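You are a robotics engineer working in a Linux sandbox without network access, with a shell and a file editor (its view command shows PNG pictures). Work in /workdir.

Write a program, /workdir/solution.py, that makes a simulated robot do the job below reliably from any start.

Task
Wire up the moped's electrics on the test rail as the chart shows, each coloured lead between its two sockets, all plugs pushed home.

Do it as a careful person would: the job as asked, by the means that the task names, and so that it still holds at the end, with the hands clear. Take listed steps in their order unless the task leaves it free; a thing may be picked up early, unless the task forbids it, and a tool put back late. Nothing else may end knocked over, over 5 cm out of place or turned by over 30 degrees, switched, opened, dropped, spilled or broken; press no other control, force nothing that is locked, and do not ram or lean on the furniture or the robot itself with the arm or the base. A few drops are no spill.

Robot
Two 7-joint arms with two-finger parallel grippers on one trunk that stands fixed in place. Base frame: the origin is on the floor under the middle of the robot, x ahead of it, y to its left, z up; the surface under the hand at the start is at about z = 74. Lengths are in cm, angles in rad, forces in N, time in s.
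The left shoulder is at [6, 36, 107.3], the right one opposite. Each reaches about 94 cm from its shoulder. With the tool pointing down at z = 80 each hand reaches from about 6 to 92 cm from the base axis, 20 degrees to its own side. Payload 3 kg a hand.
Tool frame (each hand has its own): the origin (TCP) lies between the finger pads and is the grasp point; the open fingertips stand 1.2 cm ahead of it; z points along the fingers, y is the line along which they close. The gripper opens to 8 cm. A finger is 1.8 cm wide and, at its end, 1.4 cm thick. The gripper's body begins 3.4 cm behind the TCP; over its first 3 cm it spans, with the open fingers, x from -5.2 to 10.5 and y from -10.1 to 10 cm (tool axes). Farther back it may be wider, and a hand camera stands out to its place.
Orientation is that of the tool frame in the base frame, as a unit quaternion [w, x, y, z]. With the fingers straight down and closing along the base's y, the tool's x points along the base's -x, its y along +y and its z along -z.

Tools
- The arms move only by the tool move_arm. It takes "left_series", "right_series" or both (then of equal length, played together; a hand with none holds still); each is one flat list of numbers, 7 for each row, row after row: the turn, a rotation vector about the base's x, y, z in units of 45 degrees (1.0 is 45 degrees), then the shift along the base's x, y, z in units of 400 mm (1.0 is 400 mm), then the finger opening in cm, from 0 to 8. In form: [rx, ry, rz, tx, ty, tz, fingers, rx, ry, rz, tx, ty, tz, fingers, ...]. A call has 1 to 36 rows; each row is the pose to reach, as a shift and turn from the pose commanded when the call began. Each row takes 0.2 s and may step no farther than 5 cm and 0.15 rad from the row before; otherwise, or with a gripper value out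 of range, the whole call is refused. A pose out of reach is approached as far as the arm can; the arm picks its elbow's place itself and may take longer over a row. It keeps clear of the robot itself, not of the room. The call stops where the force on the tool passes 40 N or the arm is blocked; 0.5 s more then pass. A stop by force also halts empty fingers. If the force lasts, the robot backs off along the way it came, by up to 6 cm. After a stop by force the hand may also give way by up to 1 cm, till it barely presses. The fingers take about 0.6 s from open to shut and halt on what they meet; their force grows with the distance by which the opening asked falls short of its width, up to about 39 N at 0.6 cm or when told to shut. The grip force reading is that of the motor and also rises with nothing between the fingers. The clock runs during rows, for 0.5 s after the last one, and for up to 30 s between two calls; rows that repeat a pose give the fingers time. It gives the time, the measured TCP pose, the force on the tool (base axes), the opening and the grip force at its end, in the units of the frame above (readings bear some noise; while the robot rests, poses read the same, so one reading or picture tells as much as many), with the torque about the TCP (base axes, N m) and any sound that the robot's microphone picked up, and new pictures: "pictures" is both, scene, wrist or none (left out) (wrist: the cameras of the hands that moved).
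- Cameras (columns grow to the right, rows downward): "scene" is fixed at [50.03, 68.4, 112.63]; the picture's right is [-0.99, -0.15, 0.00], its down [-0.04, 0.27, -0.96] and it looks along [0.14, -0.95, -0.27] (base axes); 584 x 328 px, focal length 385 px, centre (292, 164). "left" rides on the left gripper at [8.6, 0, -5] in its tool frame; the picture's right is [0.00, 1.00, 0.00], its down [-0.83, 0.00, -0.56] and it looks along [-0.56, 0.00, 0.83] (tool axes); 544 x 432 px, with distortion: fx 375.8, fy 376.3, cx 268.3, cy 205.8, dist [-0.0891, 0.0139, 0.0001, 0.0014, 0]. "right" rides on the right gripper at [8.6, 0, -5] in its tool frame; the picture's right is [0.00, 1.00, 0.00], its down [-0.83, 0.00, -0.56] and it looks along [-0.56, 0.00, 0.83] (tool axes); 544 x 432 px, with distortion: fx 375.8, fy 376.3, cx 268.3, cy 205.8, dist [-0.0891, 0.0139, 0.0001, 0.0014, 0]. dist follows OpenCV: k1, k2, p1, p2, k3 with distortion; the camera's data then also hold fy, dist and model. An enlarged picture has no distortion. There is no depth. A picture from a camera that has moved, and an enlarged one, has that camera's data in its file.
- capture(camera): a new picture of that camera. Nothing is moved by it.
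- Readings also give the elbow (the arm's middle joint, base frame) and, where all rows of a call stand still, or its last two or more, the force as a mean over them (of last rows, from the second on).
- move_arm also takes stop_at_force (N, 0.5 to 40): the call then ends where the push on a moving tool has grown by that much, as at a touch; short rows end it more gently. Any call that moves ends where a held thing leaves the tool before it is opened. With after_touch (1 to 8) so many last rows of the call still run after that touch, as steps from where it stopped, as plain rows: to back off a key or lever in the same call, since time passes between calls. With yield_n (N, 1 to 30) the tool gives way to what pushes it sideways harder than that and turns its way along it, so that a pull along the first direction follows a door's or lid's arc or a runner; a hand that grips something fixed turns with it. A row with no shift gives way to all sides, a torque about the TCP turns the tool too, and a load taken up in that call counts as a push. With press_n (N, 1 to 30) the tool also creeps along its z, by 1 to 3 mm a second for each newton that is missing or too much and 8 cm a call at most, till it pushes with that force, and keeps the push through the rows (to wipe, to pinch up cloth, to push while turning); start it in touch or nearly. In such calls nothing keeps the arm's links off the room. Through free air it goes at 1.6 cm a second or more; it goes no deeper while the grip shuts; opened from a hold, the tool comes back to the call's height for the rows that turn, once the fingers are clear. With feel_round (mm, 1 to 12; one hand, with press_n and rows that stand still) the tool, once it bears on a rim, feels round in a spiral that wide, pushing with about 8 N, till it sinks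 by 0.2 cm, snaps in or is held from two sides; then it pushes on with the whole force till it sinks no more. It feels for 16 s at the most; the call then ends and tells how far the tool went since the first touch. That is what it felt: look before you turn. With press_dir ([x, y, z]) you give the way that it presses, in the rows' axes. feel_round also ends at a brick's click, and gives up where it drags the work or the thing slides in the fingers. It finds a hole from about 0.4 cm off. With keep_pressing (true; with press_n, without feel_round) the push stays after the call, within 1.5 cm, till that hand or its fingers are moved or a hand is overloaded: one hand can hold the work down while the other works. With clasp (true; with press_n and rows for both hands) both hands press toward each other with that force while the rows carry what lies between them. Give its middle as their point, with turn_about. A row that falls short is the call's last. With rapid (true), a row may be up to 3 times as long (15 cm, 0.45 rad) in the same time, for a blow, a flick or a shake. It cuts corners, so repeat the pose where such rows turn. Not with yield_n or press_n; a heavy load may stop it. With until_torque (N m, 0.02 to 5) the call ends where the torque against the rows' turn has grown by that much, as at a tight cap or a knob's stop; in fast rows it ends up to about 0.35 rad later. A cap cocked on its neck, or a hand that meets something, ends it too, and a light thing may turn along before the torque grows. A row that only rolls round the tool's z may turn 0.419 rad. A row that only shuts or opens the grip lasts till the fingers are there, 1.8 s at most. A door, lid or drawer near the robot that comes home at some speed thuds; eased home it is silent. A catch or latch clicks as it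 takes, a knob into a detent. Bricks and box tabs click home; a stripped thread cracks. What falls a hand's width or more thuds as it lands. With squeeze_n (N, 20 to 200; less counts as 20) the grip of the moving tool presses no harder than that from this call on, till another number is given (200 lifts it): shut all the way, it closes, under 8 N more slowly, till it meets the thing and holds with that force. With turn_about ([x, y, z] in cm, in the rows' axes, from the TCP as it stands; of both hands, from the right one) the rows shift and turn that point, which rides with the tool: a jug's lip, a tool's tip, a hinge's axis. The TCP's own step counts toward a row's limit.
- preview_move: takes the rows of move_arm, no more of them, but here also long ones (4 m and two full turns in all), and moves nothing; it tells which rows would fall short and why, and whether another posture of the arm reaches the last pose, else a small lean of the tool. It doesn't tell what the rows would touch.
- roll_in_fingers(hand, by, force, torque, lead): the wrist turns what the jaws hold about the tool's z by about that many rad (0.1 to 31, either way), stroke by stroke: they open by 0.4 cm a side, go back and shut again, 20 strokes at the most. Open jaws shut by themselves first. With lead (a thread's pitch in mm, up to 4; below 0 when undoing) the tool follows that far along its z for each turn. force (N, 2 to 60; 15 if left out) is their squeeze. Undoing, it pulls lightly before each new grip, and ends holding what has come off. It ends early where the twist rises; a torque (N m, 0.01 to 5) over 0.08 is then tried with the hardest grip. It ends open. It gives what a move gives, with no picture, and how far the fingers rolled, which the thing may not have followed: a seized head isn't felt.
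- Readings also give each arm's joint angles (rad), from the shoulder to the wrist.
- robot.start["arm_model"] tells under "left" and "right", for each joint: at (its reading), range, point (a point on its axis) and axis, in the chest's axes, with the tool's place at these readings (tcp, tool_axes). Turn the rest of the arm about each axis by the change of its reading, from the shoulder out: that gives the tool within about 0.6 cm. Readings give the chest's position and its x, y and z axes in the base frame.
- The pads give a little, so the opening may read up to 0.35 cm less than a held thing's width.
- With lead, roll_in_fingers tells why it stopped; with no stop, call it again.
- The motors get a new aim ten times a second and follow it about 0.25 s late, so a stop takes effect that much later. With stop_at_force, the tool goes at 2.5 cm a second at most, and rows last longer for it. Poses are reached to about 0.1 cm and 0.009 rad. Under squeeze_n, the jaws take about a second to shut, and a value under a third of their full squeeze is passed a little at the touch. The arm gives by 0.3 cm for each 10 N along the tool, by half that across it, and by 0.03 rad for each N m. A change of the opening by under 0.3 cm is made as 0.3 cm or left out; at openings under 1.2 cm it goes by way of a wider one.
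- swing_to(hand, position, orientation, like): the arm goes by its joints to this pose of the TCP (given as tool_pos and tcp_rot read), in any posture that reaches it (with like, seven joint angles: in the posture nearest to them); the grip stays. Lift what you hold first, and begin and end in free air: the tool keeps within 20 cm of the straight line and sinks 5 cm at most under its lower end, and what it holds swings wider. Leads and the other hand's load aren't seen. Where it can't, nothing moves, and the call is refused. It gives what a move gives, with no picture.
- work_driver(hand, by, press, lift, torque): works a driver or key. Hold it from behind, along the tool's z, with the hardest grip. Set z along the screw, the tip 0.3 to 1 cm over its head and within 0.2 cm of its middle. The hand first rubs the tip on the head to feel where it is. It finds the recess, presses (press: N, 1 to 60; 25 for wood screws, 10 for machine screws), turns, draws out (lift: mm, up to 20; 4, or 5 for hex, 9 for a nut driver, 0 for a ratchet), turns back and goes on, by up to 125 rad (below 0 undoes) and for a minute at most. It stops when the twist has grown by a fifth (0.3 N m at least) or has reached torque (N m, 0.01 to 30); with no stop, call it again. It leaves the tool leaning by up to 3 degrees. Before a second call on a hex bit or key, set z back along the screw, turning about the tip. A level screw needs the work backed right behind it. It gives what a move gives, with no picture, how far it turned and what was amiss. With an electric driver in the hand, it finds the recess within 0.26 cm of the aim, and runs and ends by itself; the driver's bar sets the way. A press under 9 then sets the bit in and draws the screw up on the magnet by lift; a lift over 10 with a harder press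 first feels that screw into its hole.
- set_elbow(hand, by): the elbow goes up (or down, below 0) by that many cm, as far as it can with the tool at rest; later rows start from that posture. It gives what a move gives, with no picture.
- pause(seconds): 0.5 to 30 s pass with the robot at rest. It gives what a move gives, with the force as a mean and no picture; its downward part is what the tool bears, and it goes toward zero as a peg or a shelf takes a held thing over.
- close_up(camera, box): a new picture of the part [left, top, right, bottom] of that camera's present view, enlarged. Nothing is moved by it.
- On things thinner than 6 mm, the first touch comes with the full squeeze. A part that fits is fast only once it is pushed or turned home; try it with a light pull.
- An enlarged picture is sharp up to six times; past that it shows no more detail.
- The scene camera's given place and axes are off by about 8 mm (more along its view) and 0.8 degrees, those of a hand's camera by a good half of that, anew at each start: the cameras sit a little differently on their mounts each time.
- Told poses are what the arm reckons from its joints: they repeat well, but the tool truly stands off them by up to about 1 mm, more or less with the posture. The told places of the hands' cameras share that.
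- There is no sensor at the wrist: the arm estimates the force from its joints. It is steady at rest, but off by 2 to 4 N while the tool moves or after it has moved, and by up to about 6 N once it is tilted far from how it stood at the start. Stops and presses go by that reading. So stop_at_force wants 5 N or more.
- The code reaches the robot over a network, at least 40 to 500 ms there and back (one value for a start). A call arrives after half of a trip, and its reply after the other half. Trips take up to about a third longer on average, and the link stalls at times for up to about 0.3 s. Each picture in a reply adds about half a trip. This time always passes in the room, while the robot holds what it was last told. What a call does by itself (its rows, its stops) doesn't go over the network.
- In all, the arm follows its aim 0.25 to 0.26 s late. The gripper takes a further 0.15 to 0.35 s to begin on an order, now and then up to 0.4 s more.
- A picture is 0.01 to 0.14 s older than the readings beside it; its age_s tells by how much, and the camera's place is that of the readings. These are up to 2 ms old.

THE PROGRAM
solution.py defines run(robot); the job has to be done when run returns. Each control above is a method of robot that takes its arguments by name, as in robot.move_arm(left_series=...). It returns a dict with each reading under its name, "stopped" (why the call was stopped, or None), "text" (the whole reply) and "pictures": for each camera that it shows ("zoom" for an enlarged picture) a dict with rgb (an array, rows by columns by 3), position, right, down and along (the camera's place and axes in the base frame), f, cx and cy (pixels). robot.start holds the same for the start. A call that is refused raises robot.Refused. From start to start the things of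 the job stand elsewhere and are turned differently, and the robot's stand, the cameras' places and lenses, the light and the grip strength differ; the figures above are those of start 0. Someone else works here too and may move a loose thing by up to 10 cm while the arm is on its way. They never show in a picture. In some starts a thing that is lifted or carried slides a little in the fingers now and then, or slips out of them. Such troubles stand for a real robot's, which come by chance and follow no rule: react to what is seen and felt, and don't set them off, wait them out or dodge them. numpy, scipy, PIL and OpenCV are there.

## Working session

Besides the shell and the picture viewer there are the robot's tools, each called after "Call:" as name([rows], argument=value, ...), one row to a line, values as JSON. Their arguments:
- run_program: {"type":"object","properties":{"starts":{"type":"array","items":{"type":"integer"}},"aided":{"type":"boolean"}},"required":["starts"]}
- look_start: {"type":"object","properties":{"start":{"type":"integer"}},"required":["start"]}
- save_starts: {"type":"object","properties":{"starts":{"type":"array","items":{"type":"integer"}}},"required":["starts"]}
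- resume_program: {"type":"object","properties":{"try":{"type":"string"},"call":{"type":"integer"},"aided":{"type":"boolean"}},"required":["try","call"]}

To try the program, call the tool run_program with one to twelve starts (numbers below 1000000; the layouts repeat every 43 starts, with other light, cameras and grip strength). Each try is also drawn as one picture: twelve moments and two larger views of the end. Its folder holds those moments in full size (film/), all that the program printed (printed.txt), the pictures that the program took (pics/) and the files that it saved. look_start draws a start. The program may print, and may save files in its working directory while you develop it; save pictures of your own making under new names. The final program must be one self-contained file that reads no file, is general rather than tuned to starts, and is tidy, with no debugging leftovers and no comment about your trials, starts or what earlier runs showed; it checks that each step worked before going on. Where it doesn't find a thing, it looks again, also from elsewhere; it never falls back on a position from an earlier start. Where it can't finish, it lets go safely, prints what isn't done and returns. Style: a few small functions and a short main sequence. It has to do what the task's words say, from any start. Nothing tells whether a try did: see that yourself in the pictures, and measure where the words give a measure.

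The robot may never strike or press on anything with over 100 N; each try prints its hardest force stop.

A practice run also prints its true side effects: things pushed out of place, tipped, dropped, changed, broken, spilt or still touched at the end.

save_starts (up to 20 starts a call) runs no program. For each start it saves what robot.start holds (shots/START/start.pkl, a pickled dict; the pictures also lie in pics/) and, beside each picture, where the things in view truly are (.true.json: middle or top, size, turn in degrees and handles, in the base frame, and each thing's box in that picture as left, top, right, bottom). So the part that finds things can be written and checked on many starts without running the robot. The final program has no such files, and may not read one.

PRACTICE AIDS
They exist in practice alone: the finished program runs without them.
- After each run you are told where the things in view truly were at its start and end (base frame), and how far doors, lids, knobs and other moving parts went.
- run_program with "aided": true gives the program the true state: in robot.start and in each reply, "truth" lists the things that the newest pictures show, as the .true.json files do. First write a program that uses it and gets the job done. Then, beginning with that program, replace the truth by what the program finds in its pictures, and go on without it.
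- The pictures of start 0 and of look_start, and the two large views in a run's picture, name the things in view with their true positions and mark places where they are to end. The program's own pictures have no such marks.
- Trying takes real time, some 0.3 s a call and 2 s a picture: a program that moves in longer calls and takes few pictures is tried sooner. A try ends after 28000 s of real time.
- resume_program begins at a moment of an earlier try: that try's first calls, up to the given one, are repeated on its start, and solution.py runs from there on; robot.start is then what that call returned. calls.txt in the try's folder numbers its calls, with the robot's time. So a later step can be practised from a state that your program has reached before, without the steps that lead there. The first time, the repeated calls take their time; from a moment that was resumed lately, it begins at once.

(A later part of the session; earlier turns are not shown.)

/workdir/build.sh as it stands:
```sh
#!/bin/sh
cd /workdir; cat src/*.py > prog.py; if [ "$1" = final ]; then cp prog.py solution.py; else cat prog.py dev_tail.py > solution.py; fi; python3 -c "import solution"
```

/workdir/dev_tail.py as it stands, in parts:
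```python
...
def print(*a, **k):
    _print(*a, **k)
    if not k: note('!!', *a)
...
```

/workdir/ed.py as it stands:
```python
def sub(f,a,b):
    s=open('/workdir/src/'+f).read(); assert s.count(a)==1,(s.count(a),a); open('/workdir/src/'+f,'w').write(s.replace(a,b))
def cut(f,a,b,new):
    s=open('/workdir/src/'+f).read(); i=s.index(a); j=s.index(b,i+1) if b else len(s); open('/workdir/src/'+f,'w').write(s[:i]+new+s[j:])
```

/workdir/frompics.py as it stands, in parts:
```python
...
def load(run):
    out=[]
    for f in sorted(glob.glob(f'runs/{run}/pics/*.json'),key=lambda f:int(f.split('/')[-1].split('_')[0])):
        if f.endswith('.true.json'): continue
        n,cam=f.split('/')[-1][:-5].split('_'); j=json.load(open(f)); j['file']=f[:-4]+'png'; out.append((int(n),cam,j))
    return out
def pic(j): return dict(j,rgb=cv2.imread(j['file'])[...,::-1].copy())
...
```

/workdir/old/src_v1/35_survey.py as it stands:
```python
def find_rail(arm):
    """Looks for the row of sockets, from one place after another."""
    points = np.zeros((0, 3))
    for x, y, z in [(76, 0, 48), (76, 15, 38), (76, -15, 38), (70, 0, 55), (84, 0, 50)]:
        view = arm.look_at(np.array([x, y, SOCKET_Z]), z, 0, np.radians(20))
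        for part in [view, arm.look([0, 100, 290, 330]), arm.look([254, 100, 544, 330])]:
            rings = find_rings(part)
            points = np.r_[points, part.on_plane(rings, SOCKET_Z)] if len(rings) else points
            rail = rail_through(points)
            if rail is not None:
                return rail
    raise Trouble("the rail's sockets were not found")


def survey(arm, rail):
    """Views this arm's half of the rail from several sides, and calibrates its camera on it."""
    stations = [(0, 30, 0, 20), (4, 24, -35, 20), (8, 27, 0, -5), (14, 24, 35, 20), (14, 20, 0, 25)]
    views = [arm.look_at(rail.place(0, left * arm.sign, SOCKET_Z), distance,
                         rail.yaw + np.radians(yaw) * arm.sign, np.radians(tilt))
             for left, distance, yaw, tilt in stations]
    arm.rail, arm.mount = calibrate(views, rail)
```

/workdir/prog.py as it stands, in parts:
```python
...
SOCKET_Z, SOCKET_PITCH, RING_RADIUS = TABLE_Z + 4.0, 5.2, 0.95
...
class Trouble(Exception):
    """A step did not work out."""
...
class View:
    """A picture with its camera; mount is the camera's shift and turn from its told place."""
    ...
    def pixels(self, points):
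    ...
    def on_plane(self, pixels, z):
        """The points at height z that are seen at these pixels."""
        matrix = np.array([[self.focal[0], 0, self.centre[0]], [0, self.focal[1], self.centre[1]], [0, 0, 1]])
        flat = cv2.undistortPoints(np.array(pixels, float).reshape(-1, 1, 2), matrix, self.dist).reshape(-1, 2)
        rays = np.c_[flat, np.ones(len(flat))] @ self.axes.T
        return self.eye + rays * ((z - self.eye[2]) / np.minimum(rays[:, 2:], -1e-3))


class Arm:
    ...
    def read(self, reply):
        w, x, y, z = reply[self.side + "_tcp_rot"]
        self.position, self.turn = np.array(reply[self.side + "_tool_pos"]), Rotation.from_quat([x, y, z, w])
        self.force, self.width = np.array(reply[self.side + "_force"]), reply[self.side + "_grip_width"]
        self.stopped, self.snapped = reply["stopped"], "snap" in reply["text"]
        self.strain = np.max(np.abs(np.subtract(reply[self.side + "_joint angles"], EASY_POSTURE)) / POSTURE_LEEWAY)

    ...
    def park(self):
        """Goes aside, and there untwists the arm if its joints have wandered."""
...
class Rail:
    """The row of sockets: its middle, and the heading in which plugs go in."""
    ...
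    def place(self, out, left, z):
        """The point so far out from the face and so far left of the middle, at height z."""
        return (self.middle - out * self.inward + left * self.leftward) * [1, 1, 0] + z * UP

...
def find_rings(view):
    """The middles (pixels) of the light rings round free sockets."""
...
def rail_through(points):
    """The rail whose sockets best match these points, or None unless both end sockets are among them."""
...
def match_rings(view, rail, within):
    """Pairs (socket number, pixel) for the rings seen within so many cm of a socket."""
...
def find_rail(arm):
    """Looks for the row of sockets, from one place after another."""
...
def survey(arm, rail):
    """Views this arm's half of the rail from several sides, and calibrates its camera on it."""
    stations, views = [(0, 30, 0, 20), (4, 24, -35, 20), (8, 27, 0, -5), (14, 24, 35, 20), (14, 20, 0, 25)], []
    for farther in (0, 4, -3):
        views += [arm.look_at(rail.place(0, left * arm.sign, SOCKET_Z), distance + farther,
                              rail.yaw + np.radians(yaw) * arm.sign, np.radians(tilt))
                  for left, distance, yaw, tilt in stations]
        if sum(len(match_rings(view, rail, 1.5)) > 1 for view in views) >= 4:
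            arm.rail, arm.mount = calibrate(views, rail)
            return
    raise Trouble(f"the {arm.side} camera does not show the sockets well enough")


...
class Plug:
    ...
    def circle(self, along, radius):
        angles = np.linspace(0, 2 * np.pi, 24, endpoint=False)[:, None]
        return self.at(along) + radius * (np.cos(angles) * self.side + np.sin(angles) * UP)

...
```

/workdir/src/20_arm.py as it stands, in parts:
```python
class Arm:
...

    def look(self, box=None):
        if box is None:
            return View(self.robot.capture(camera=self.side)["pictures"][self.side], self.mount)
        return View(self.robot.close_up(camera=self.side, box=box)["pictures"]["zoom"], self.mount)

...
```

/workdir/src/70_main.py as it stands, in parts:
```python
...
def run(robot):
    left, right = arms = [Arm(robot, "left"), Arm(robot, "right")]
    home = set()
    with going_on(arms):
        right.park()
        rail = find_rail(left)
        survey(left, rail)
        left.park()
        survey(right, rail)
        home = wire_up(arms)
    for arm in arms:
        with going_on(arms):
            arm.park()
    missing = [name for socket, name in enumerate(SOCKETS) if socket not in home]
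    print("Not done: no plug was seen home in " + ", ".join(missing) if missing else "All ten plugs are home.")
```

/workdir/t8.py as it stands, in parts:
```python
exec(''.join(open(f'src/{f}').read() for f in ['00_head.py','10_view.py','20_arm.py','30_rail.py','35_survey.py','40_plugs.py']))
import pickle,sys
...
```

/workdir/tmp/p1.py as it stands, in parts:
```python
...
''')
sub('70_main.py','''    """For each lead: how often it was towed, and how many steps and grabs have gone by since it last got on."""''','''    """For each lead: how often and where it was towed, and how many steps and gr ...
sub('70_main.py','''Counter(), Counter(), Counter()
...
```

View /workdir/runs/035_start2013/film.png

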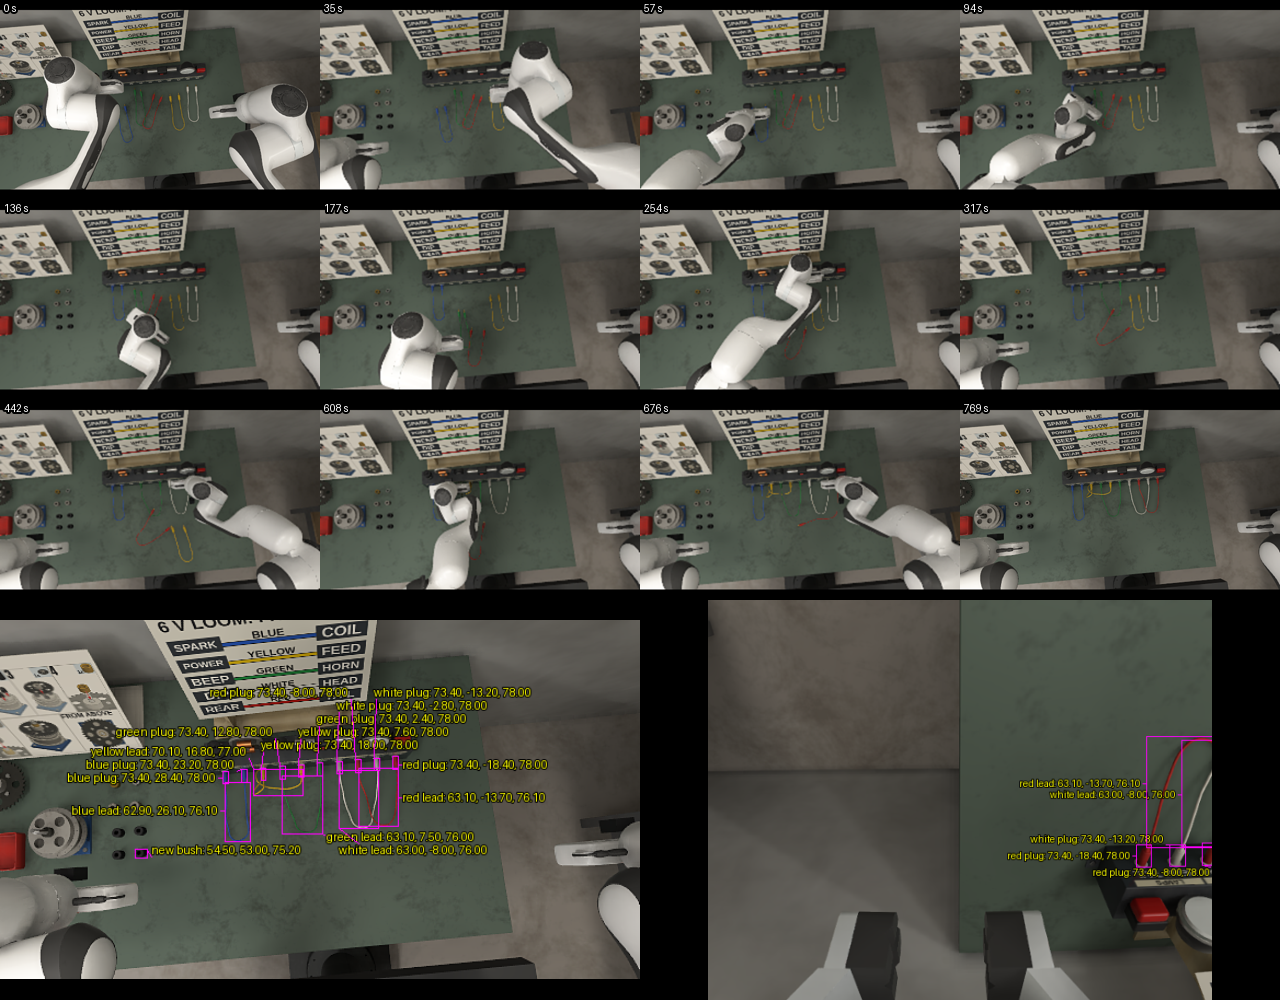

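```bash
cd /workdir && grep -n "^def " src/30_rail.py src/35_survey.py && python3 - <<'E'
from ed import sub,cut
import os
f='30_rail.py' if 'def match_rings' in open('src/30_rail.py').read() else '35_survey.py'
print(f); print(open('src/30_rail.py').read()[-1500:])
E
```

```text
src/30_rail.py:22:def find_rings(view):
src/30_rail.py:51:def rail_through(points):
src/30_rail.py:65:def match_rings(view, rail, within):
src/30_rail.py:75:def calibrate(views, rail):
src/35_survey.py:1:def find_rail(arm):
src/35_survey.py:15:def survey(arm, rail):
30_rail.py
< 0.7)
                if count > most:
                    best, most = Rail((first + last) / 2, np.arctan2(-span[0], span[1])), count
    return best


def match_rings(view, rail, within):
    """Pairs (socket number, pixel) for the rings seen within so many cm of a socket."""
    pairs = []
    for pixel in find_rings(view):
        gaps = np.linalg.norm(view.pixels(rail.sockets) - pixel, axis=1) * view.depth(rail.sockets) / view.focal[0]
        if gaps.min() < within:
            pairs.append((int(gaps.argmin()), pixel))
    return pairs


def calibrate(views, rail):
    """Fits the rail and the camera's mount to the rings in these views; in each, the arm may stand a little off."""
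    seen = [(view, match_rings(view, rail, 1.5)) for view in views]
    seen = [(view, [k for k, _ in pairs], np.array([p for _, p in pairs])) for view, pairs in seen if len(pairs) > 1]

    def unpacked(x):
        return Rail(at_height(x, SOCKET_Z), x[2]), x[3:9], x[9:].reshape(-1, 3)

    def misses(x):
        fitted, mount, offsets = unpacked(x)
        rings = [(View(view.picture, mount).pixels(fitted.sockets[ks] + offset) - pixels).ravel() / 0.2
                 for (view, ks, pixels), offset in zip(seen, offsets)]
        return np.concatenate(rings + [mount[:3] / 0.45, mount[3:] / 0.008, offsets.ravel() / 0.04])

    guess = np.r_[rail.middle[:2], rail.yaw, np.zeros(6 + 3 * len(seen))]
    return unpacked(least_squares(misses, guess, loss="soft_l1", f_scale=3, x_scale="jac").x)[:2]
```

```bash
cd /workdir && cp prog.py oldprog.py && python3 - <<'E'
from ed import sub,cut
cut('30_rail.py','def match_rings','    def unpacked','''def match_rings(views, rail, within):
    """The rings seen within so many cm of just one socket, as (view, sockets, pixels) for each view with several."""
    seen = []
    for view in views:
        rings = find_rings(view)
        rays = (view.on_plane(rings, SOCKET_Z) if len(rings) else np.zeros((0, 3)))[:, None] - view.eye
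        near = np.linalg.norm(np.cross(rays, rail.sockets - view.eye), axis=2) < within * np.linalg.norm(rays, axis=2)
        sure = near.sum(1) == 1
        if sure.sum() > 1:
            seen.append((view, near[sure].argmax(1), rings[sure]))
    return seen


def calibrate(seen, rail):
    """Fits the rail and the camera's mount to these matched rings; in each view, the arm may stand a little off."""

''')
cut('35_survey.py','def survey','    raise Trouble(f"the {arm.side} camera does not','''def survey(arm, rail):
    """Views this arm's half of the rail from several sides, and calibrates its camera till the rings match closely."""
    stations, views = [(0, 30, 0, 20), (4, 24, -35, 20), (8, 27, 0, -5), (14, 24, 35, 20), (14, 20, 0, 25)], []
    for farther in (0, 4, -3):
        views += [arm.look_at(rail.place(0, left * arm.sign, SOCKET_Z), distance + farther,
                              rail.yaw + np.radians(yaw) * arm.sign, np.radians(tilt))
                  for left, distance, yaw, tilt in stations]
        arm.rail, arm.mount = rail, np.zeros(6)
        for within in (2.4, 0.7, 0.2):
            seen = match_rings([View(view.picture, arm.mount) for view in views], arm.rail, within)
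            arm.rail, arm.mount = calibrate(seen, arm.rail)
        if len(seen) >= len(stations) and sum(len(sockets) for _, sockets, _ in seen) >= 4 * len(stations):
            return
''')
sub('70_main.py','''        rail = find_rail(left)
        survey(left, rail)
        left.park()
        survey(right, rail)
''','''        survey(left, find_rail(left))
        left.park()
        survey(right, left.rail)
''')
E
./build.sh final; cat > t42.py <<'E'
import sys,time,pickle
from frompics import *
import oldprog
np.set_printoptions(precision=2,suppress=True,linewidth=200)
class Fake:
    def __init__(s,side,pics): s.side=side; s.sign=1 if side=='left' else -1; s.p=list(pics); s.mount=np.zeros(6)
    def look_at(s,*a):
        if not s.p: raise Trouble('needs more views')
        return View(pic(s.p.pop(0)))
res={}
for d in sorted(sum([glob.glob(f'runs/{p}') for p in sys.argv[2:]],[])):
    run=d.split('/')[1]
    P=load(run); pts=np.zeros((0,3)); rail=None; looks=0
    for n,c,j in P[:20]:
        if n==0 or c not in('left','zoom'): continue
        v=View(pic(j)); r=find_rings(v); looks+=1
        if len(r): pts=np.r_[pts,v.on_plane(r,SOCKET_Z)]
        rail=rail_through(pts)
        if rail is not None: break
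    if rail is None: print(run,'no rail'); continue
    L=[j for k,c,j in P if c=='left' and k>n][:5]; R=[j for k,c,j in P if c=='right' and k>0][:5]
    line=f'{run:15s} looks {looks} rough {rail.middle[:2]}'
    start=rail
    for side,J in (('left',L),('right',R)):
        a=Fake(side,J)
        try: survey(a,start)
        except Trouble as e: line+=f' {side} {e}'; continue
        start=a.rail
        seen=match_rings([View(pic(j),a.mount) for j in J],a.rail,0.2)
        allr=sum(len(find_rings(View(pic(j),a.mount))) for j in J)
        worst=max(np.abs(v.pixels(a.rail.sockets[k])-p).max() for v,k,p in seen)
        line+=f' | {a.rail.middle[:2]} {a.rail.yaw*1000:5.1f} m{a.mount[:3]} {np.round(a.mount[3:]*1000).astype(int)} n{sum(len(s[1]) for s in seen)}/{allr} w{worst:.1f}'
        res[run,side]=np.r_[a.rail.middle[:2],a.rail.yaw,a.mount]
    print(line,flush=True)
pickle.dump(res,open(sys.argv[1],'wb'))
E
time python3 t42.py tmp/cal_a.pkl '035*' '034*' '033*'
```

```text
033_start1037   looks 1 rough [80.05  5.44] | [79.43  5.06]   0.9 m[-0.31 -0.49  0.03] [-2  0 -1] n34/35 w1.5 | [79.5   5.15]   3.1 m[-0.24  0.05  0.3 ] [ 9 -3  2] n34/34 w1.1
033_start1039   looks 1 rough [74.09  9.57] | [74.44  9.97]  -2.4 m[-0.09 -0.09 -0.48] [-6  4  0] n34/34 w0.7 | [74.45  9.97]  -1.9 m[ 0.17 -0.16  0.03] [1 5 0] n34/34 w0.8
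034_start2000   looks 1 rough [74.32 -5.61] | [74.52 -5.04]   0.4 m[ 0.05  0.3  -0.55] [ 4 10  3] n34/34 w0.4 | [74.51 -4.99]   0.6 m[0.16 0.19 0.12] [ 3 -4  0] n34/34 w0.4
034_start2001   looks 1 rough [ 80.21 -10.55] | [79.51 -9.99]  -0.9 m[ 0.37 -0.41 -0.29] [ 1  2 -2] n34/35 w0.6 | [ 79.48 -10.  ]   0.5 m[-0.11  0.24  0.26] [-4 -4 -1] n34/34 w0.4
034_start2002   looks 1 rough [79.29 -9.71] | [79.49 -9.97]   0.3 m[-0.25 -0.09  0.02] [-5 -1  4] n34/34 w0.5 | [79.51 -9.93]   1.1 m[-0.09  0.22 -0.06] [ -8 -10   8] n34/34 w0.3
034_start2003   looks 7 rough [ 73.67 -10.52] | [ 74.53 -10.03]  -2.1 m[-0.14  0.26  0.92] [-6 10  6] n33/33 w2.5 | [74.51 -9.87]   4.9 m[-0.39 -0.25 -0.13] [-6 -4 -9] n35/35 w0.8
034_start2004   looks 1 rough [74.94  5.23] | [74.53  5.06]   0.7 m[-0.02 -0.3   0.63] [-2 -1 -2] n34/35 w0.5 | [74.46  5.08]   1.8 m[-0.32  0.11  0.15] [  3  -2 -11] n34/34 w0.6
034_start2005   looks 1 rough [75.15 -5.38] | [74.33 -5.1 ]  -8.7 m[ 0.1  -0.64  0.34] [ 0 -2  4] n33/34 w2.0 | [74.29 -4.94]   3.3 m[-0.02 -0.23 -0.42] [-6  2 -2] n34/34 w1.7
034_start2006   looks 1 rough [74.37 -0.13] | [74.52  0.03]   1.0 m[ 0.18 -0.11  0.86] [-3 -2  8] n33/33 w0.4 | [74.51  0.08]   1.8 m[-0.03  0.11 -1.19] [-5  5  1] n34/34 w0.4
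034_start2007   looks 1 rough [74.42 -5.2 ] | [74.67 -4.93]   2.5 m[ 0.02  0.2  -0.07] [  3   5 -12] n34/34 w1.2 | [74.44 -4.94]   0.3 m[-0.29 -0.19 -0.11] [-2  7  0] n34/34 w2.8
034_start2008   looks 1 rough [75.17 -0.28] | [74.51  0.02]  -0.2 m[ 0.14 -0.14 -0.03] [5 2 3] n34/34 w0.5 | [74.49  0.04]   1.3 m[ 0.41  0.22 -0.46] [6 3 1] n34/34 w0.4
034_start2009   looks 1 rough [79.02  0.77] | [79.53 -0.02]  -0.8 m[-0.29  0.19 -0.17] [ -1 -11   3] n34/34 w0.5 | [79.52  0.01]   0.3 m[-0.12 -0.16 -0.14] [ 9  1 -4] n33/33 w0.3
034_start2010   looks 1 rough [74.05  4.97] | [74.47  5.03]   0.8 m[-0.12  0.29  0.59] [ 1  5 -2] n33/33 w0.7 | [74.44  5.03]   0.2 m[ 0.57  0.17 -0.55] [ -6 -13  13] n34/34 w1.1
034_start2011   looks 1 rough [79.75 -5.04] | [79.47 -4.98]  -1.9 m[ 0.   -0.21  0.07] [-2  2 -5] n34/35 w0.8 | [79.49 -4.95]   1.7 m[ 0.02 -0.25  0.48] [2 0 4] n34/34 w1.5
035_start2012   looks 1 rough [75.6  -0.02] | [74.52 -0.02]  -0.9 m[-0.1  -0.43  0.04] [3 0 6] n34/35 w0.6 | [74.56 -0.03]  -1.7 m[0.03 0.15 0.09] [-1  5  0] n34/34 w0.3
035_start2013   looks 1 rough [74.41  5.52] | [74.48  5.03]   0.6 m[-0.2   0.01 -0.46] [ 0 -8  8] n34/34 w0.6 | [74.48  5.11]   1.2 m[ 0.49 -0.22  0.48] [-8  4  4] n33/33 w1.0
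035_start2014   looks 1 rough [75.18  0.26] | [74.59  0.03]   1.4 m[ 0.04 -0.62 -0.84] [-6 -7  5] n34/34 w0.4 | [74.58 -0.06]  -0.9 m[0.07 0.18 0.49] [ 2 -3 -1] n33/33 w0.5
035_start2015   looks 1 rough [74.19  4.88] | [74.5   5.05]   1.1 m[-0.11 -0.03 -0.44] [-4  3  3] n34/34 w0.5 | [74.48  5.07]  -0.4 m[ 0.24  0.16 -0.13] [-10  -2   6] n34/34 w0.4
035_start2016   looks 1 rough [74.95 -1.08] | [74.5   0.01]  -2.6 m[ 0.88 -0.06  0.53] [4 0 4] n33/34 w0.9 | [74.54 -0.02]   0.1 m[-0.12  0.14  1.15] [ 8 -1  1] n34/34 w1.0
035_start2017   looks 1 rough [74.97  0.24] | [74.49 -0.01]  -1.0 m[-0.37 -0.38 -0.91] [-2  2 -1] n34/34 w0.5 | [74.53  0.09]   1.7 m[ 0.37 -0.1  -0.1 ] [4 2 8] n34/34 w0.5
035_start2018   looks 1 rough [74.29 -0.67] | [74.41 -0.03]  -3.5 m[ 0.13  0.43 -1.02] [7 7 2] n34/34 w0.4 | [74.5   0.01]  -0.7 m[0.3  0.07 0.97] [-7  2  4] n34/34 w0.6
035_start2019   looks 1 rough [74.02  5.91] | [74.61  4.91]   1.0 m[-0.61  0.13  0.79] [-6 -5 -2] n34/34 w2.0 | [74.67  5.04]  -4.0 m[-0.12  0.16  0.85] [-9 -7 -7] n33/33 w2.4
035_start2020   looks 1 rough [79.94 -5.08] | [79.51 -4.96]  -0.5 m[ 0.11 -0.47 -0.14] [ -4   2 -11] n34/35 w0.4 | [79.5  -4.98]   0.3 m[ 0.25 -0.27 -0.28] [-8 -4  1] n34/34 w0.5
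035_start2021   looks 1 rough [ 74.72 -10.06] | [ 74.48 -10.01]  -0.9 m[-0.01 -0.08 -0.66] [-1  0  8] n34/34 w1.9 | [ 74.48 -10.12]   1.5 m[-0.05 -0.02 -0.24] [ 6  2 -4] n34/34 w1.8
035_start2044   looks 1 rough [ 79.26 -10.65] | [79.48 -9.99]  -0.9 m[0.36 0.04 0.12] [ 0  5 -6] n34/34 w0.4 | [79.54 -9.96]   1.6 m[ 0.13  0.27 -0.27] [-6 -1 -5] n34/34 w0.6
035_start2045   looks 1 rough [ 80.04 -11.04] | [79.54 -9.89]   1.5 m[0.86 0.02 0.4 ] [ 7  3 -3] n34/35 w0.9 | [79.48 -9.94]   2.5 m[-0.52  0.13 -0.25] [-3 -3 -5] n35/35 w1.2
real	1m34.716s
user	1m22.587s
sys	0m6.204s
```

```bash
cd /workdir && (python3 t42.py tmp/cal_b.pkl '032*' '031*' '026*' > tmp/cal_b.txt &  python3 t42.py tmp/cal_c.pkl '025*' '024*' '023*' '022*' > tmp/cal_c.txt; wait); cat tmp/cal_b.txt tmp/cal_c.txt | sed -E 's/rough \[[^]]*\]//; s/m\[[^]]*\] \[[^]]*\]//g'
```

```text
026_start1012 no rail
026_start1013 no rail
026_start1014 no rail
026_start1015 no rail
026_start1016 no rail
026_start1017 no rail
026_start1018 no rail
026_start1019 no rail
026_start1020 no rail
026_start1021 no rail
026_start1022 no rail
031_start1023   looks 1  | [74.53 -0.03]  -0.2  n34/34 w0.8 | [74.43  0.01]   2.0  n34/34 w0.4
031_start1024   looks 1  | [74.42  4.98]  -3.4  n34/35 w0.6 | [74.57  5.13]  -1.9  n33/33 w0.6
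031_start1025   looks 1  | [74.66  0.18]   5.8  n34/34 w1.0 | [74.67  0.08]   1.5  n34/34 w1.6
031_start1026   looks 1  | [74.51  5.02]  -0.5  n34/35 w0.5 | [74.51  5.  ]   0.4  n34/34 w0.4
031_start1027   looks 1  | [74.55  0.03]   0.5  n34/34 w1.3 | [74.6   0.07]   3.1  n35/35 w1.0
031_start1028   looks 1  | [74.59 -0.06]  -1.7  n34/35 w0.6 | [74.53  0.01]  -0.9  n34/34 w0.5
031_start1029   looks 1  | [74.47  0.06]  -0.4  n33/34 w0.6 | [74.58  0.03]   0.4  n34/34 w0.9
031_start1030   looks 1  | [74.52  5.01]  -1.3  n34/35 w0.5 | [74.49  4.89]  -2.4  n33/33 w0.5
031_start1031   looks 1  | [79.56 -5.02]  -0.5  n35/35 w0.6 | [79.49 -4.94]  -0.2  n34/34 w0.8
031_start1032   looks 1  | [74.52 -9.95]   0.4  n34/34 w0.6 | [74.5  -9.96]   1.4  n33/33 w0.3
032_start1033   looks 1  | [74.52  0.09]   1.4  n34/34 w0.8 | [74.52  0.04]   1.6  n34/34 w0.4
032_start1034   looks 1  | [74.49  0.13]   4.0  n34/34 w0.6 | [74.5   0.09]   0.8  n33/33 w0.4
032_start1035   looks 1  | [74.54 -0.08]  -0.5  n34/34 w0.4 | [74.56 -0.07]  -0.3  n34/34 w0.4
032_start1036   looks 1  | [74.56  0.06]   3.0  n34/34 w0.6 | [74.61 -0.03]  -0.2  n34/34 w0.4
032_start1037   looks 1  | [79.54  5.12]   7.3  n34/35 w2.1 | [79.44  5.05]   2.2  n34/34 w1.9
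032_start1038   looks 1  | [79.45  0.07]  -0.2  n34/34 w1.2 | [79.65  0.  ]  -4.6  n34/34 w1.5
032_start1039   looks 1  | [74.47  9.96]  -1.5  n34/34 w0.7 | [74.47  9.98]  -1.4  n34/34 w1.1
032_start1040   looks 1  | [74.46  5.21]   1.4  n34/34 w0.9 | [74.55  5.01]   0.4  n35/35 w0.7
032_start1041   looks 1  | [74.5   0.03]  -1.7  n34/34 w0.6 | [74.59  0.08]  -0.2  n34/34 w0.7
032_start1042   looks 1  | [74.52 -0.07]  -0.8  n34/34 w0.9 | [74.45  0.08]   3.0  n34/34 w0.4
032_start1051   looks 1  | [ 74.46 -10.02]  -0.2  n34/34 w0.9 | [74.46 -9.96]   1.1  n34/34 w0.6
032_start1058   looks 1  | [74.5   5.04]  -0.2  n34/34 w0.5 | [74.57  4.97]  -1.3  n33/33 w0.7
022_start27 no rail
022_start28 no rail
022_start29 no rail
022_start32 no rail
022_start33 no rail
022_start34 no rail
022_start35 no rail
022_start36 no rail
023_start24 no rail
023_start25 no rail
023_start30 no rail
023_start37 no rail
023_start38 no rail
023_start39 no rail
023_start40 no rail
023_start42 no rail
024_start1 no rail
024_start12 no rail
024_start16 no rail
024_start4 no rail
024_start9 no rail
025_start1000 no rail
025_start1001 no rail
025_start1002 no rail
025_start1003 no rail
025_start1004 no rail
025_start1005 no rail
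025_start1006 no rail
025_start1007 no rail
025_start1008 no rail
025_start1009 no rail
025_start1010 no rail
025_start1011 no rail
```

```bash
cd /workdir && cat > t43.py <<'E'
import sys
from frompics import *
np.set_printoptions(precision=2,suppress=True,linewidth=200)
import pickle
res=pickle.load(open('tmp/cal_a.pkl','rb'))
for run in sorted({k[0] for k in res}):
    P=load(run)
    calls=[l.split() for l in open(f'runs/{run}/calls.txt')]
    dt=[float(b[1])-float(a[1]) for a,b in zip(calls,calls[1:]) if b[3]=='capture']
    R=[j for k,c,j in P if c=='right' and k>0][:5]
    x=res[run,'right']; rail=Rail([x[0],x[1],78],x[2])
    seen=match_rings([View(pic(j),x[3:]) for j in R],rail,0.3)
    print(run,f'lag {np.median(dt):.2f}/{np.mean(dt):.2f} age',np.array([j['age_s'] for j in R]),' '.join(str(np.round((v.pixels(rail.sockets[k])-p).mean(0),1)) for v,k,p in seen))
E
python3 t43.py
```

```text
033_start1037 lag 0.10/0.13 age [0.12 0.14 0.14 0.13 0.13] [0.4 0.1] [-0.2 -0.2] [-0.6  0.5] [-0.1  0.2] [ 0.6 -0.6]
033_start1039 lag 0.10/0.12 age [0.04 0.05 0.01 0.02 0.01] [0.1 0.7] [-0.1 -0.1] [ 0.2 -0. ] [-0.3 -0.5] [ 0.1 -0.3]
034_start2000 lag 0.20/0.20 age [0.11 0.08 0.11 0.07 0.1 ] [-0.1  0. ] [-0.  -0.2] [ 0.1 -0.2] [0.2 0.1] [-0.2  0.3]
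034_start2001 lag 0.10/0.07 age [0.02 0.04 0.02 0.04 0.02] [0.1 0. ] [-0.1  0.3] [-0.1 -0.1] [-0.2 -0.2] [0.3 0.1]
034_start2002 lag 0.40/0.36 age [0.05 0.03 0.05 0.03 0.04] [-0.1 -0.1] [-0.1  0. ] [0.2 0.1] [-0.2  0.1] [ 0.2 -0. ]
034_start2003 lag 0.10/0.10 age [0.09 0.1  0.1  0.1  0.08] [ 0.2 -0.2] [-0.1 -0. ] [-0.5  0.1] [0.2 0.2] [ 0.1 -0.1]
034_start2004 lag 0.10/0.12 age [0.03 0.03 0.04 0.04 0.03] [-0.1 -0. ] [-0.   0.2] [ 0.3 -0.1] [0.1 0.1] [-0.4 -0.1]
034_start2005 lag 0.00/0.05 age [0.1  0.13 0.11 0.12 0.12] [-0.   0.1] [-0.4 -0.4] [-0.   0.3] [-0.5  0.1] [ 1.3 -0.2]
034_start2006 lag 0.30/0.32 age [0.03 0.04 0.04 0.02 0.05] [ 0.  -0.1] [-0.1 -0.1] [0.3 0.3] [-0.2  0.1] [-0.1 -0.3]
034_start2007 lag 0.10/0.11 age [0.14 0.12 0.14 0.13 0.12] [0.1 0.3] [-1.  -0.7] [ 0.1 -0.1] [-0.7  0.3] [2.4 0.3]
034_start2008 lag 0.40/0.39 age [0.02 0.03 0.03 0.04 0.05] [0.1 0. ] [-0.  -0.3] [0.2 0.3] [-0.2  0.2] [-0.1 -0.2]
034_start2009 lag 0.10/0.08 age [0.03 0.03 0.02 0.04 0.04] [-0.1  0. ] [ 0.1 -0. ] [-0.1  0.1] [ 0.2 -0. ] [-0.1 -0.2]
034_start2010 lag 0.10/0.06 age [0.05 0.03 0.04 0.04 0.03] [-0.2  1. ] [-0.1 -0.3] [ 0.  -0.3] [ 0.2 -0.2] [ 0.3 -0.3]
034_start2011 lag 0.10/0.08 age [0.05 0.04 0.03 0.05 0.05] [ 0.3 -0.2] [-0.6  0.1] [-0.3 -0.2] [-0.2  0.1] [1.  0.3]
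035_start2012 lag 0.20/0.16 age [0.03 0.05 0.02 0.04 0.03] [ 0.1 -0. ] [0.  0.1] [0.1 0.2] [-0.1 -0.2] [-0.1 -0.2]
035_start2013 lag 0.10/0.06 age [0.04 0.02 0.03 0.04 0.04] [-0.8 -0.4] [-0.  -0.2] [0.2 0.2] [0.  0.2] [0.9 0.4]
035_start2014 lag 0.00/0.05 age [0.02 0.04 0.03 0.03 0.03] [-0.2 -0. ] [ 0.2 -0.3] [0.1 0.4] [-0.  -0.1] [0. 0.]
035_start2015 lag 0.40/0.36 age [0.03 0.01 0.04 0.04 0.03] [0.1 0.1] [-0.1 -0.3] [-0.1 -0.1] [0.1 0.3] [0. 0.]
035_start2016 lag 0.20/0.21 age [0.11 0.1  0.11 0.12 0.12] [-0.2 -0.2] [-0.1  0.3] [0.1 0.5] [-0.4 -0.2] [ 0.6 -0.5]
035_start2017 lag 0.10/0.07 age [0.02 0.02 0.04 0.03 0.02] [-0.2 -0.4] [-0.   0.2] [0.  0.2] [-0.1 -0.2] [0.4 0.3]
035_start2018 lag 0.20/0.21 age [0.04 0.04 0.05 0.03 0.05] [0.1 0.2] [ 0.2 -0.1] [-0.4  0.3] [ 0.1 -0.2] [ 0.1 -0.4]
035_start2019 lag 0.10/0.10 age [0.1  0.12 0.1  0.1  0.11] [ 0.4 -0.9] [-0.7 -0.3] [-0.2  0.6] [-0.6  0.6] [1.4 0.1]
035_start2020 lag 0.30/0.32 age [0.03 0.04 0.04 0.05 0.03] [ 0.1 -0.1] [-0.  0.] [0.2 0.1] [ 0.  -0.2] [-0.3  0.1]
035_start2021 lag 0.10/0.08 age [0.1  0.1  0.12 0.1  0.1 ] [0.6 0. ] [-0.   0.2] [-1.6  0.1] [ 0.2 -0.2] [ 0.5 -0.2]
035_start2044 lag 0.10/0.13 age [0.03 0.05 0.03 0.02 0.04] [-0.1 -0.1] [ 0.1 -0.1] [-0.1  0.6] [-0.2  0. ] [ 0.4 -0.4]
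035_start2045 lag 0.20/0.19 age [0.11 0.09 0.09 0.09 0.1 ] [-0.2  0.2] [-0.3 -0.3] [-0.2  0. ] [-0.1  0.1] [ 0.9 -0.1]
```

```bash
cd /workdir && ls runs/026_start1012/ runs/025_start1000; df -h . | tail -1; cat > t44.py <<'E'
import sys
from frompics import *
P=load(sys.argv[1]); ims=[]
for n,c,j in [p for p in P if p[0]>0][:7]:
    v=View(pic(j)); r=find_rings(v); im=v.rgb.copy(); print(n,c,im.shape,len(r),np.round(j['position'],1))
    for p in r: cv2.circle(im,tuple(int(a) for a in p),18,(255,0,0),1)
    ims.append(cv2.resize(im,(544,432)))
ims+=[ims[0]*0]*2
cv2.imwrite('tmp/a.png',np.vstack([np.hstack(ims[i:i+3]) for i in (0,3,6)])[...,::-1])
E
python3 t44.py 034_start2003
```

```text
runs/025_start1000:
calls.txt
film.png
printed.txt
solution.py

runs/026_start1012/:
calls.txt
film.png
printed.txt
solution.py
/dev/vda        252G  5.2G   76G   7% /
3 left (432, 544, 3) 9 [ 37.3  -0.  106.3]
4 zoom (435, 544, 3) 6 [ 37.3  -0.  106.3]
5 zoom (435, 544, 3) 3 [ 37.3  -0.  106.3]
8 left (432, 544, 3) 5 [ 45.3  14.8 100.4]
9 zoom (435, 544, 3) 5 [ 45.3  14.8 100.4]
10 zoom (435, 544, 3) 0 [ 45.3  14.8 100.4]
12 left (432, 544, 3) 9 [ 45.3 -15.  100.4]
```

View /workdir/tmp/a.png

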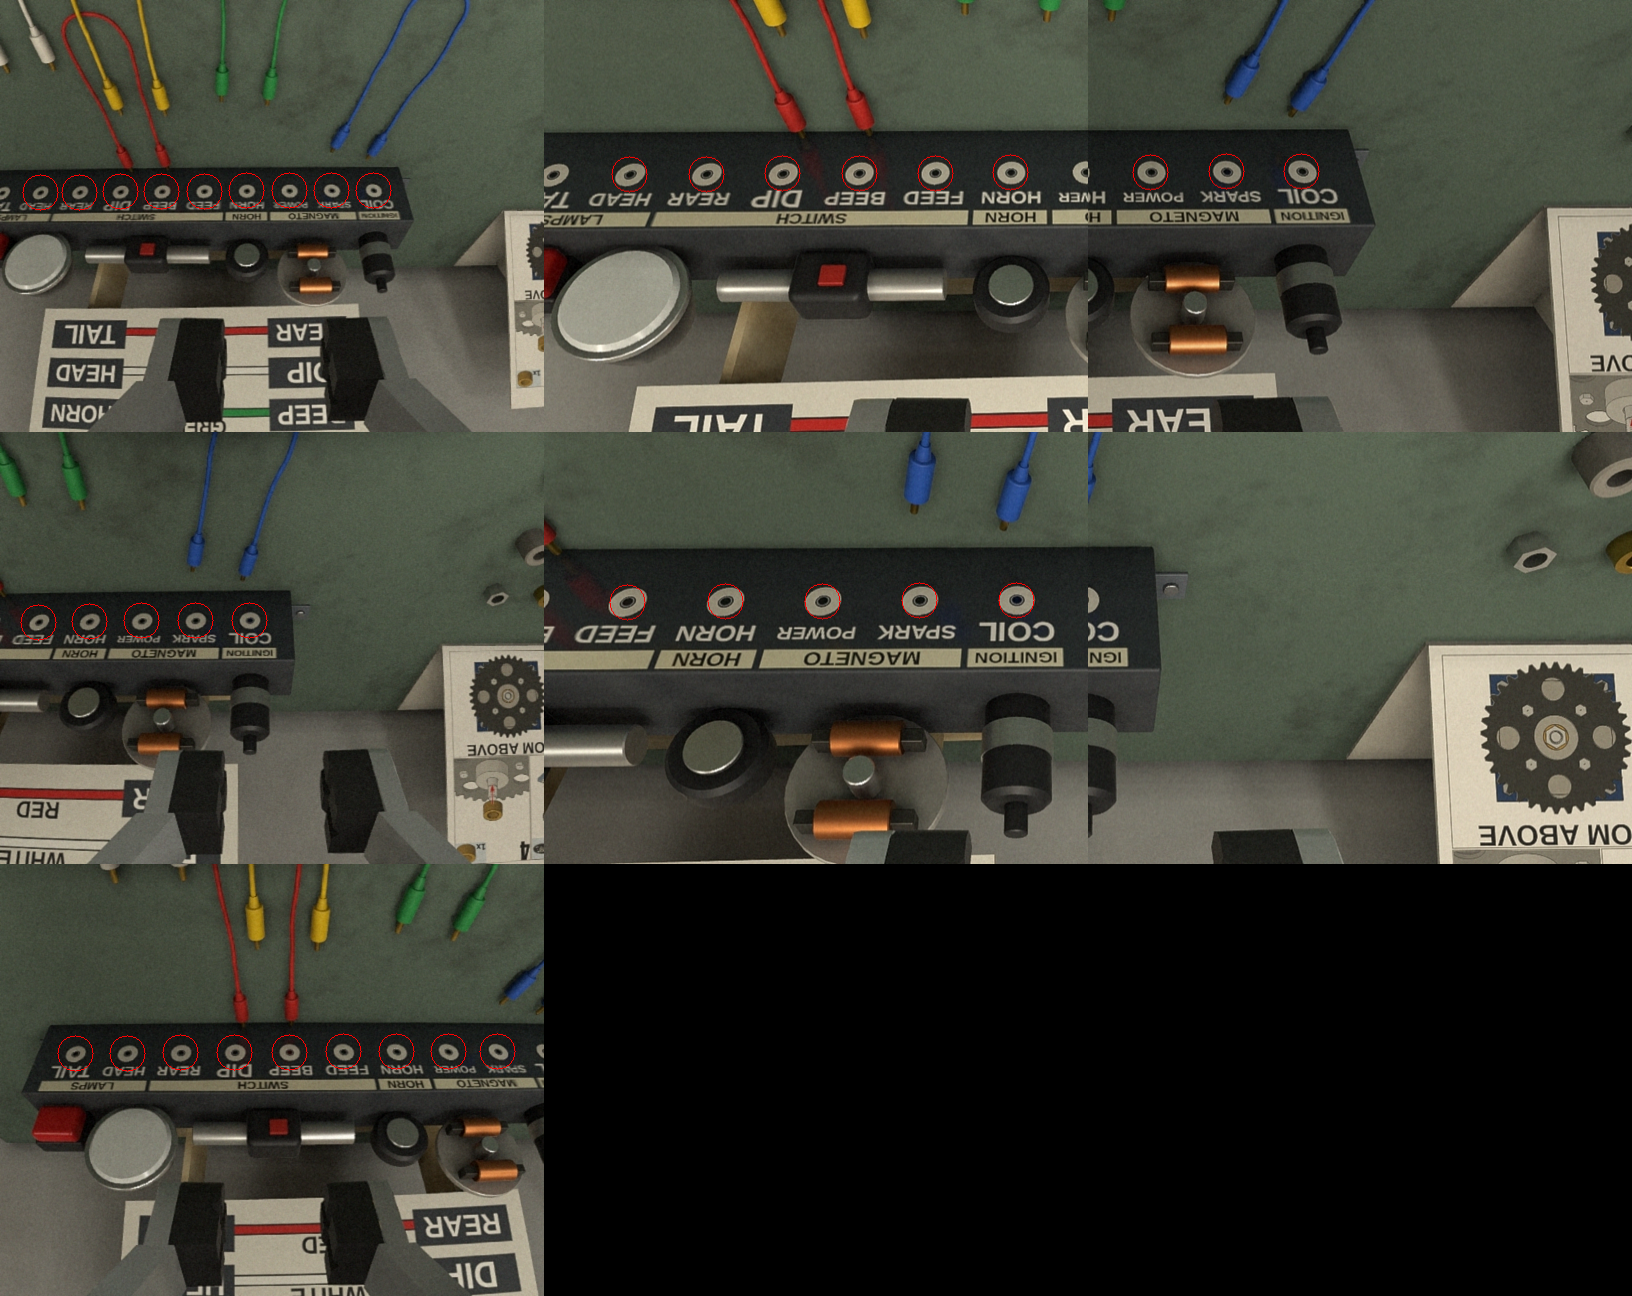

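```bash
cd /workdir && python3 - <<'E'
from ed import sub,cut
sub('20_arm.py','''    def look(self, box=None):
''','''    def look(self, box=None):
        """Lets the arm settle, then takes a picture; with a box, an enlarged one."""
        self.read(self.robot.pause(seconds=0.5))
''')
E
./build.sh final; cat > t45.py <<'E'
import sys,pickle
from frompics import *
np.set_printoptions(precision=2,suppress=True,linewidth=200)
res={**pickle.load(open('tmp/cal_a.pkl','rb')),**pickle.load(open('tmp/cal_b.pkl','rb'))}
A=np.array([v[3:] for v in res.values()]); sd=A.std(0); print('sd',sd[:3],sd[3:]*1000,'max',np.abs(A).max(0))
rng=np.random.default_rng(int(sys.argv[1]))
def moved(j,true,fake):
    """The picture as if the camera's mount error were `fake`."""
    v=View(pic(j),true); axes=v.axes@Rotation.from_rotvec(fake[3:]).as_matrix().T
    return dict(v.picture,position=v.eye-axes@fake[:3],right=axes[:,0],down=axes[:,1],along=axes[:,2])
class Fake:
    def __init__(s,side,pics): s.side=side; s.sign=1 if side=='left' else -1; s.p=list(pics); s.mount=np.zeros(6)
    def look_at(s,*a):
        if not s.p: raise Trouble('needs more views')
        return View(s.p.pop(0),s.mount)
    look=look_at
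bad=0;N=0
for run in sorted({k[0] for k in res})[int(sys.argv[1])%2::2]:
  P=load(run); first=[n for n,c,j in P if c=='right' and n>0][0]
  LP=[j for n,c,j in P if 0<n<first]; R=[j for k,c,j in P if c=='right' and k>0][:5]
  for rep in range(2):
    f={s:rng.normal(size=6)*sd*1.8 for s in('left','right')}; N+=1
    try:
        rail=find_rail(Fake('left',[moved(j,res[run,'left'][3:],f['left']) for j in LP[:-5]]))
        for side,J in(('left',LP[-5:]),('right',R)):
            a=Fake(side,[moved(j,res[run,side][3:],f[side]) for j in J]); survey(a,rail); rail=a.rail
            e=a.mount-f[side]
            if np.abs(e[:3]).max()>0.15: bad+=1; print(run,side,'err',e[:3],e[3:]*1000,'fake',f[side][:3],f[side][3:]*1000)
    except Trouble as t: bad+=1; print(run,t,f['left'][:3],f['left'][3:]*1000,f['right'][:3],f['right'][3:]*1000)
print(bad,'bad of',N)
E
(python3 t45.py 0 > tmp/s0.txt & python3 t45.py 1 > tmp/s1.txt; wait); cat tmp/s0.txt tmp/s1.txt
```

```text
sd [0.29 0.26 0.53] [4.73 4.94 5.04] max [0.88 0.65 1.38 0.01 0.01 0.01]
035_start2014 needs more views [-0.16 -0.16 -2.4 ] [-7.3  -1.69 13.75] [ 0.09  0.66 -0.38] [ -2.15 -34.69   4.2 ]
035_start2018 needs more views [ 1.02  0.89 -1.64] [-1.2   3.05 -6.9 ] [-0.39 -0.11  0.71] [-4.35 16.25  2.63]
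2 bad of 48
sd [0.29 0.26 0.53] [4.73 4.94 5.04] max [0.88 0.65 1.38 0.01 0.01 0.01]
034_start2005 needs more views [ 0.26  0.76 -2.19] [ 2.22 -9.78  5.37] [-0.7  -0.23  0.19] [ 5.22  0.67 -7.19]
034_start2007 needs more views [-0.28  0.63 -1.3 ] [-10.2    4.6    9.24] [-0.35  0.26  0.11] [12.92 -0.01  8.98]
035_start2045 needs more views [-0.41 -0.71  0.92] [11.15  7.12  2.2 ] [-0.03  0.11 -0.7 ] [7.6  9.3  8.46]
3 bad of 48
```

```bash
cd /workdir && sed -i "s/raise Trouble('needs more views')/raise Trouble('needs more views in '+sys._getframe(1).f_code.co_name+'\/'+sys._getframe(2).f_code.co_name)/" t45.py && (python3 t45.py 0 > tmp/s0.txt & python3 t45.py 1 > tmp/s1.txt; wait); cat tmp/s0.txt tmp/s1.txt; diff solution.py old/final_candidate_4.py
```

```text
sd [0.29 0.26 0.53] [4.73 4.94 5.04] max [0.88 0.65 1.38 0.01 0.01 0.01]
035_start2014 needs more views in find_rail/<module> [-0.16 -0.16 -2.4 ] [-7.3  -1.69 13.75] [ 0.09  0.66 -0.38] [ -2.15 -34.69   4.2 ]
035_start2018 needs more views in find_rail/<module> [ 1.02  0.89 -1.64] [-1.2   3.05 -6.9 ] [-0.39 -0.11  0.71] [-4.35 16.25  2.63]
2 bad of 48
sd [0.29 0.26 0.53] [4.73 4.94 5.04] max [0.88 0.65 1.38 0.01 0.01 0.01]
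034_start2005 needs more views in find_rail/<module> [ 0.26  0.76 -2.19] [ 2.22 -9.78  5.37] [-0.7  -0.23  0.19] [ 5.22  0.67 -7.19]
034_start2007 needs more views in find_rail/<module> [-0.28  0.63 -1.3 ] [-10.2    4.6    9.24] [-0.35  0.26  0.11] [12.92 -0.01  8.98]
035_start2045 needs more views in find_rail/<module> [-0.41 -0.71  0.92] [11.15  7.12  2.2 ] [-0.03  0.11 -0.7 ] [7.6  9.3  8.46]
3 bad of 48
202,203d201
<         """Lets the arm settle, then takes a picture; with a box, an enlarged one."""
<         self.read(self.robot.pause(seconds=0.5))
320,330c318,325
< def match_rings(views, rail, within):
<     """The rings seen within so many cm of just one socket, as (view, sockets, pixels) for each view with several."""
<     seen = []
<     for view in views:
<         rings = find_rings(view)
<         rays = (view.on_plane(rings, SOCKET_Z) if len(rings) else np.zeros((0, 3)))[:, None] - view.eye
<         near = np.linalg.norm(np.cross(rays, rail.sockets - view.eye), axis=2) < within * np.linalg.norm(rays, axis=2)
<         sure = near.sum(1) == 1
<         if sure.sum() > 1:
<             seen.append((view, near[sure].argmax(1), rings[sure]))
<     return seen
---
> def match_rings(view, rail, within):
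>     """Pairs (socket number, pixel) for the rings seen within so many cm of a socket."""
>     pairs = []
>     for pixel in find_rings(view):
>         gaps = np.linalg.norm(view.pixels(rail.sockets) - pixel, axis=1) * view.depth(rail.sockets) / view.focal[0]
>         if gaps.min() < within:
>             pairs.append((int(gaps.argmin()), pixel))
>     return pairs
333,334c328,331
< def calibrate(seen, rail):
<     """Fits the rail and the camera's mount to these matched rings; in each view, the arm may stand a little off."""
---
> def calibrate(views, rail):
>     """Fits the rail and the camera's mount to the rings in these views; in each, the arm may stand a little off."""
>     seen = [(view, match_rings(view, rail, 1.5)) for view in views]
>     seen = [(view, [k for k, _ in pairs], np.array([p for _, p in pairs])) for view, pairs in seen if len(pairs) > 1]
364c361
<     """Views this arm's half of the rail from several sides, and calibrates its camera till the rings match closely."""
---
>     """Views this arm's half of the rail from several sides, and calibrates its camera on it."""
370,374c367,368
<         arm.rail, arm.mount = rail, np.zeros(6)
<         for within in (2.4, 0.7, 0.2):
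<             seen = match_rings([View(view.picture, arm.mount) for view in views], arm.rail, within)
<             arm.rail, arm.mount = calibrate(seen, arm.rail)
<         if len(seen) >= len(stations) and sum(len(sockets) for _, sockets, _ in seen) >= 4 * len(stations):
---
>         if sum(len(match_rings(view, rail, 1.5)) > 1 for view in views) >= 4:
>             arm.rail, arm.mount = calibrate(views, rail)
1035c1029,1030
<         survey(left, find_rail(left))
---
>         rail = find_rail(left)
>         survey(left, rail)
1037c1032
<         survey(right, left.rail)
---
>         survey(right, rail)
```

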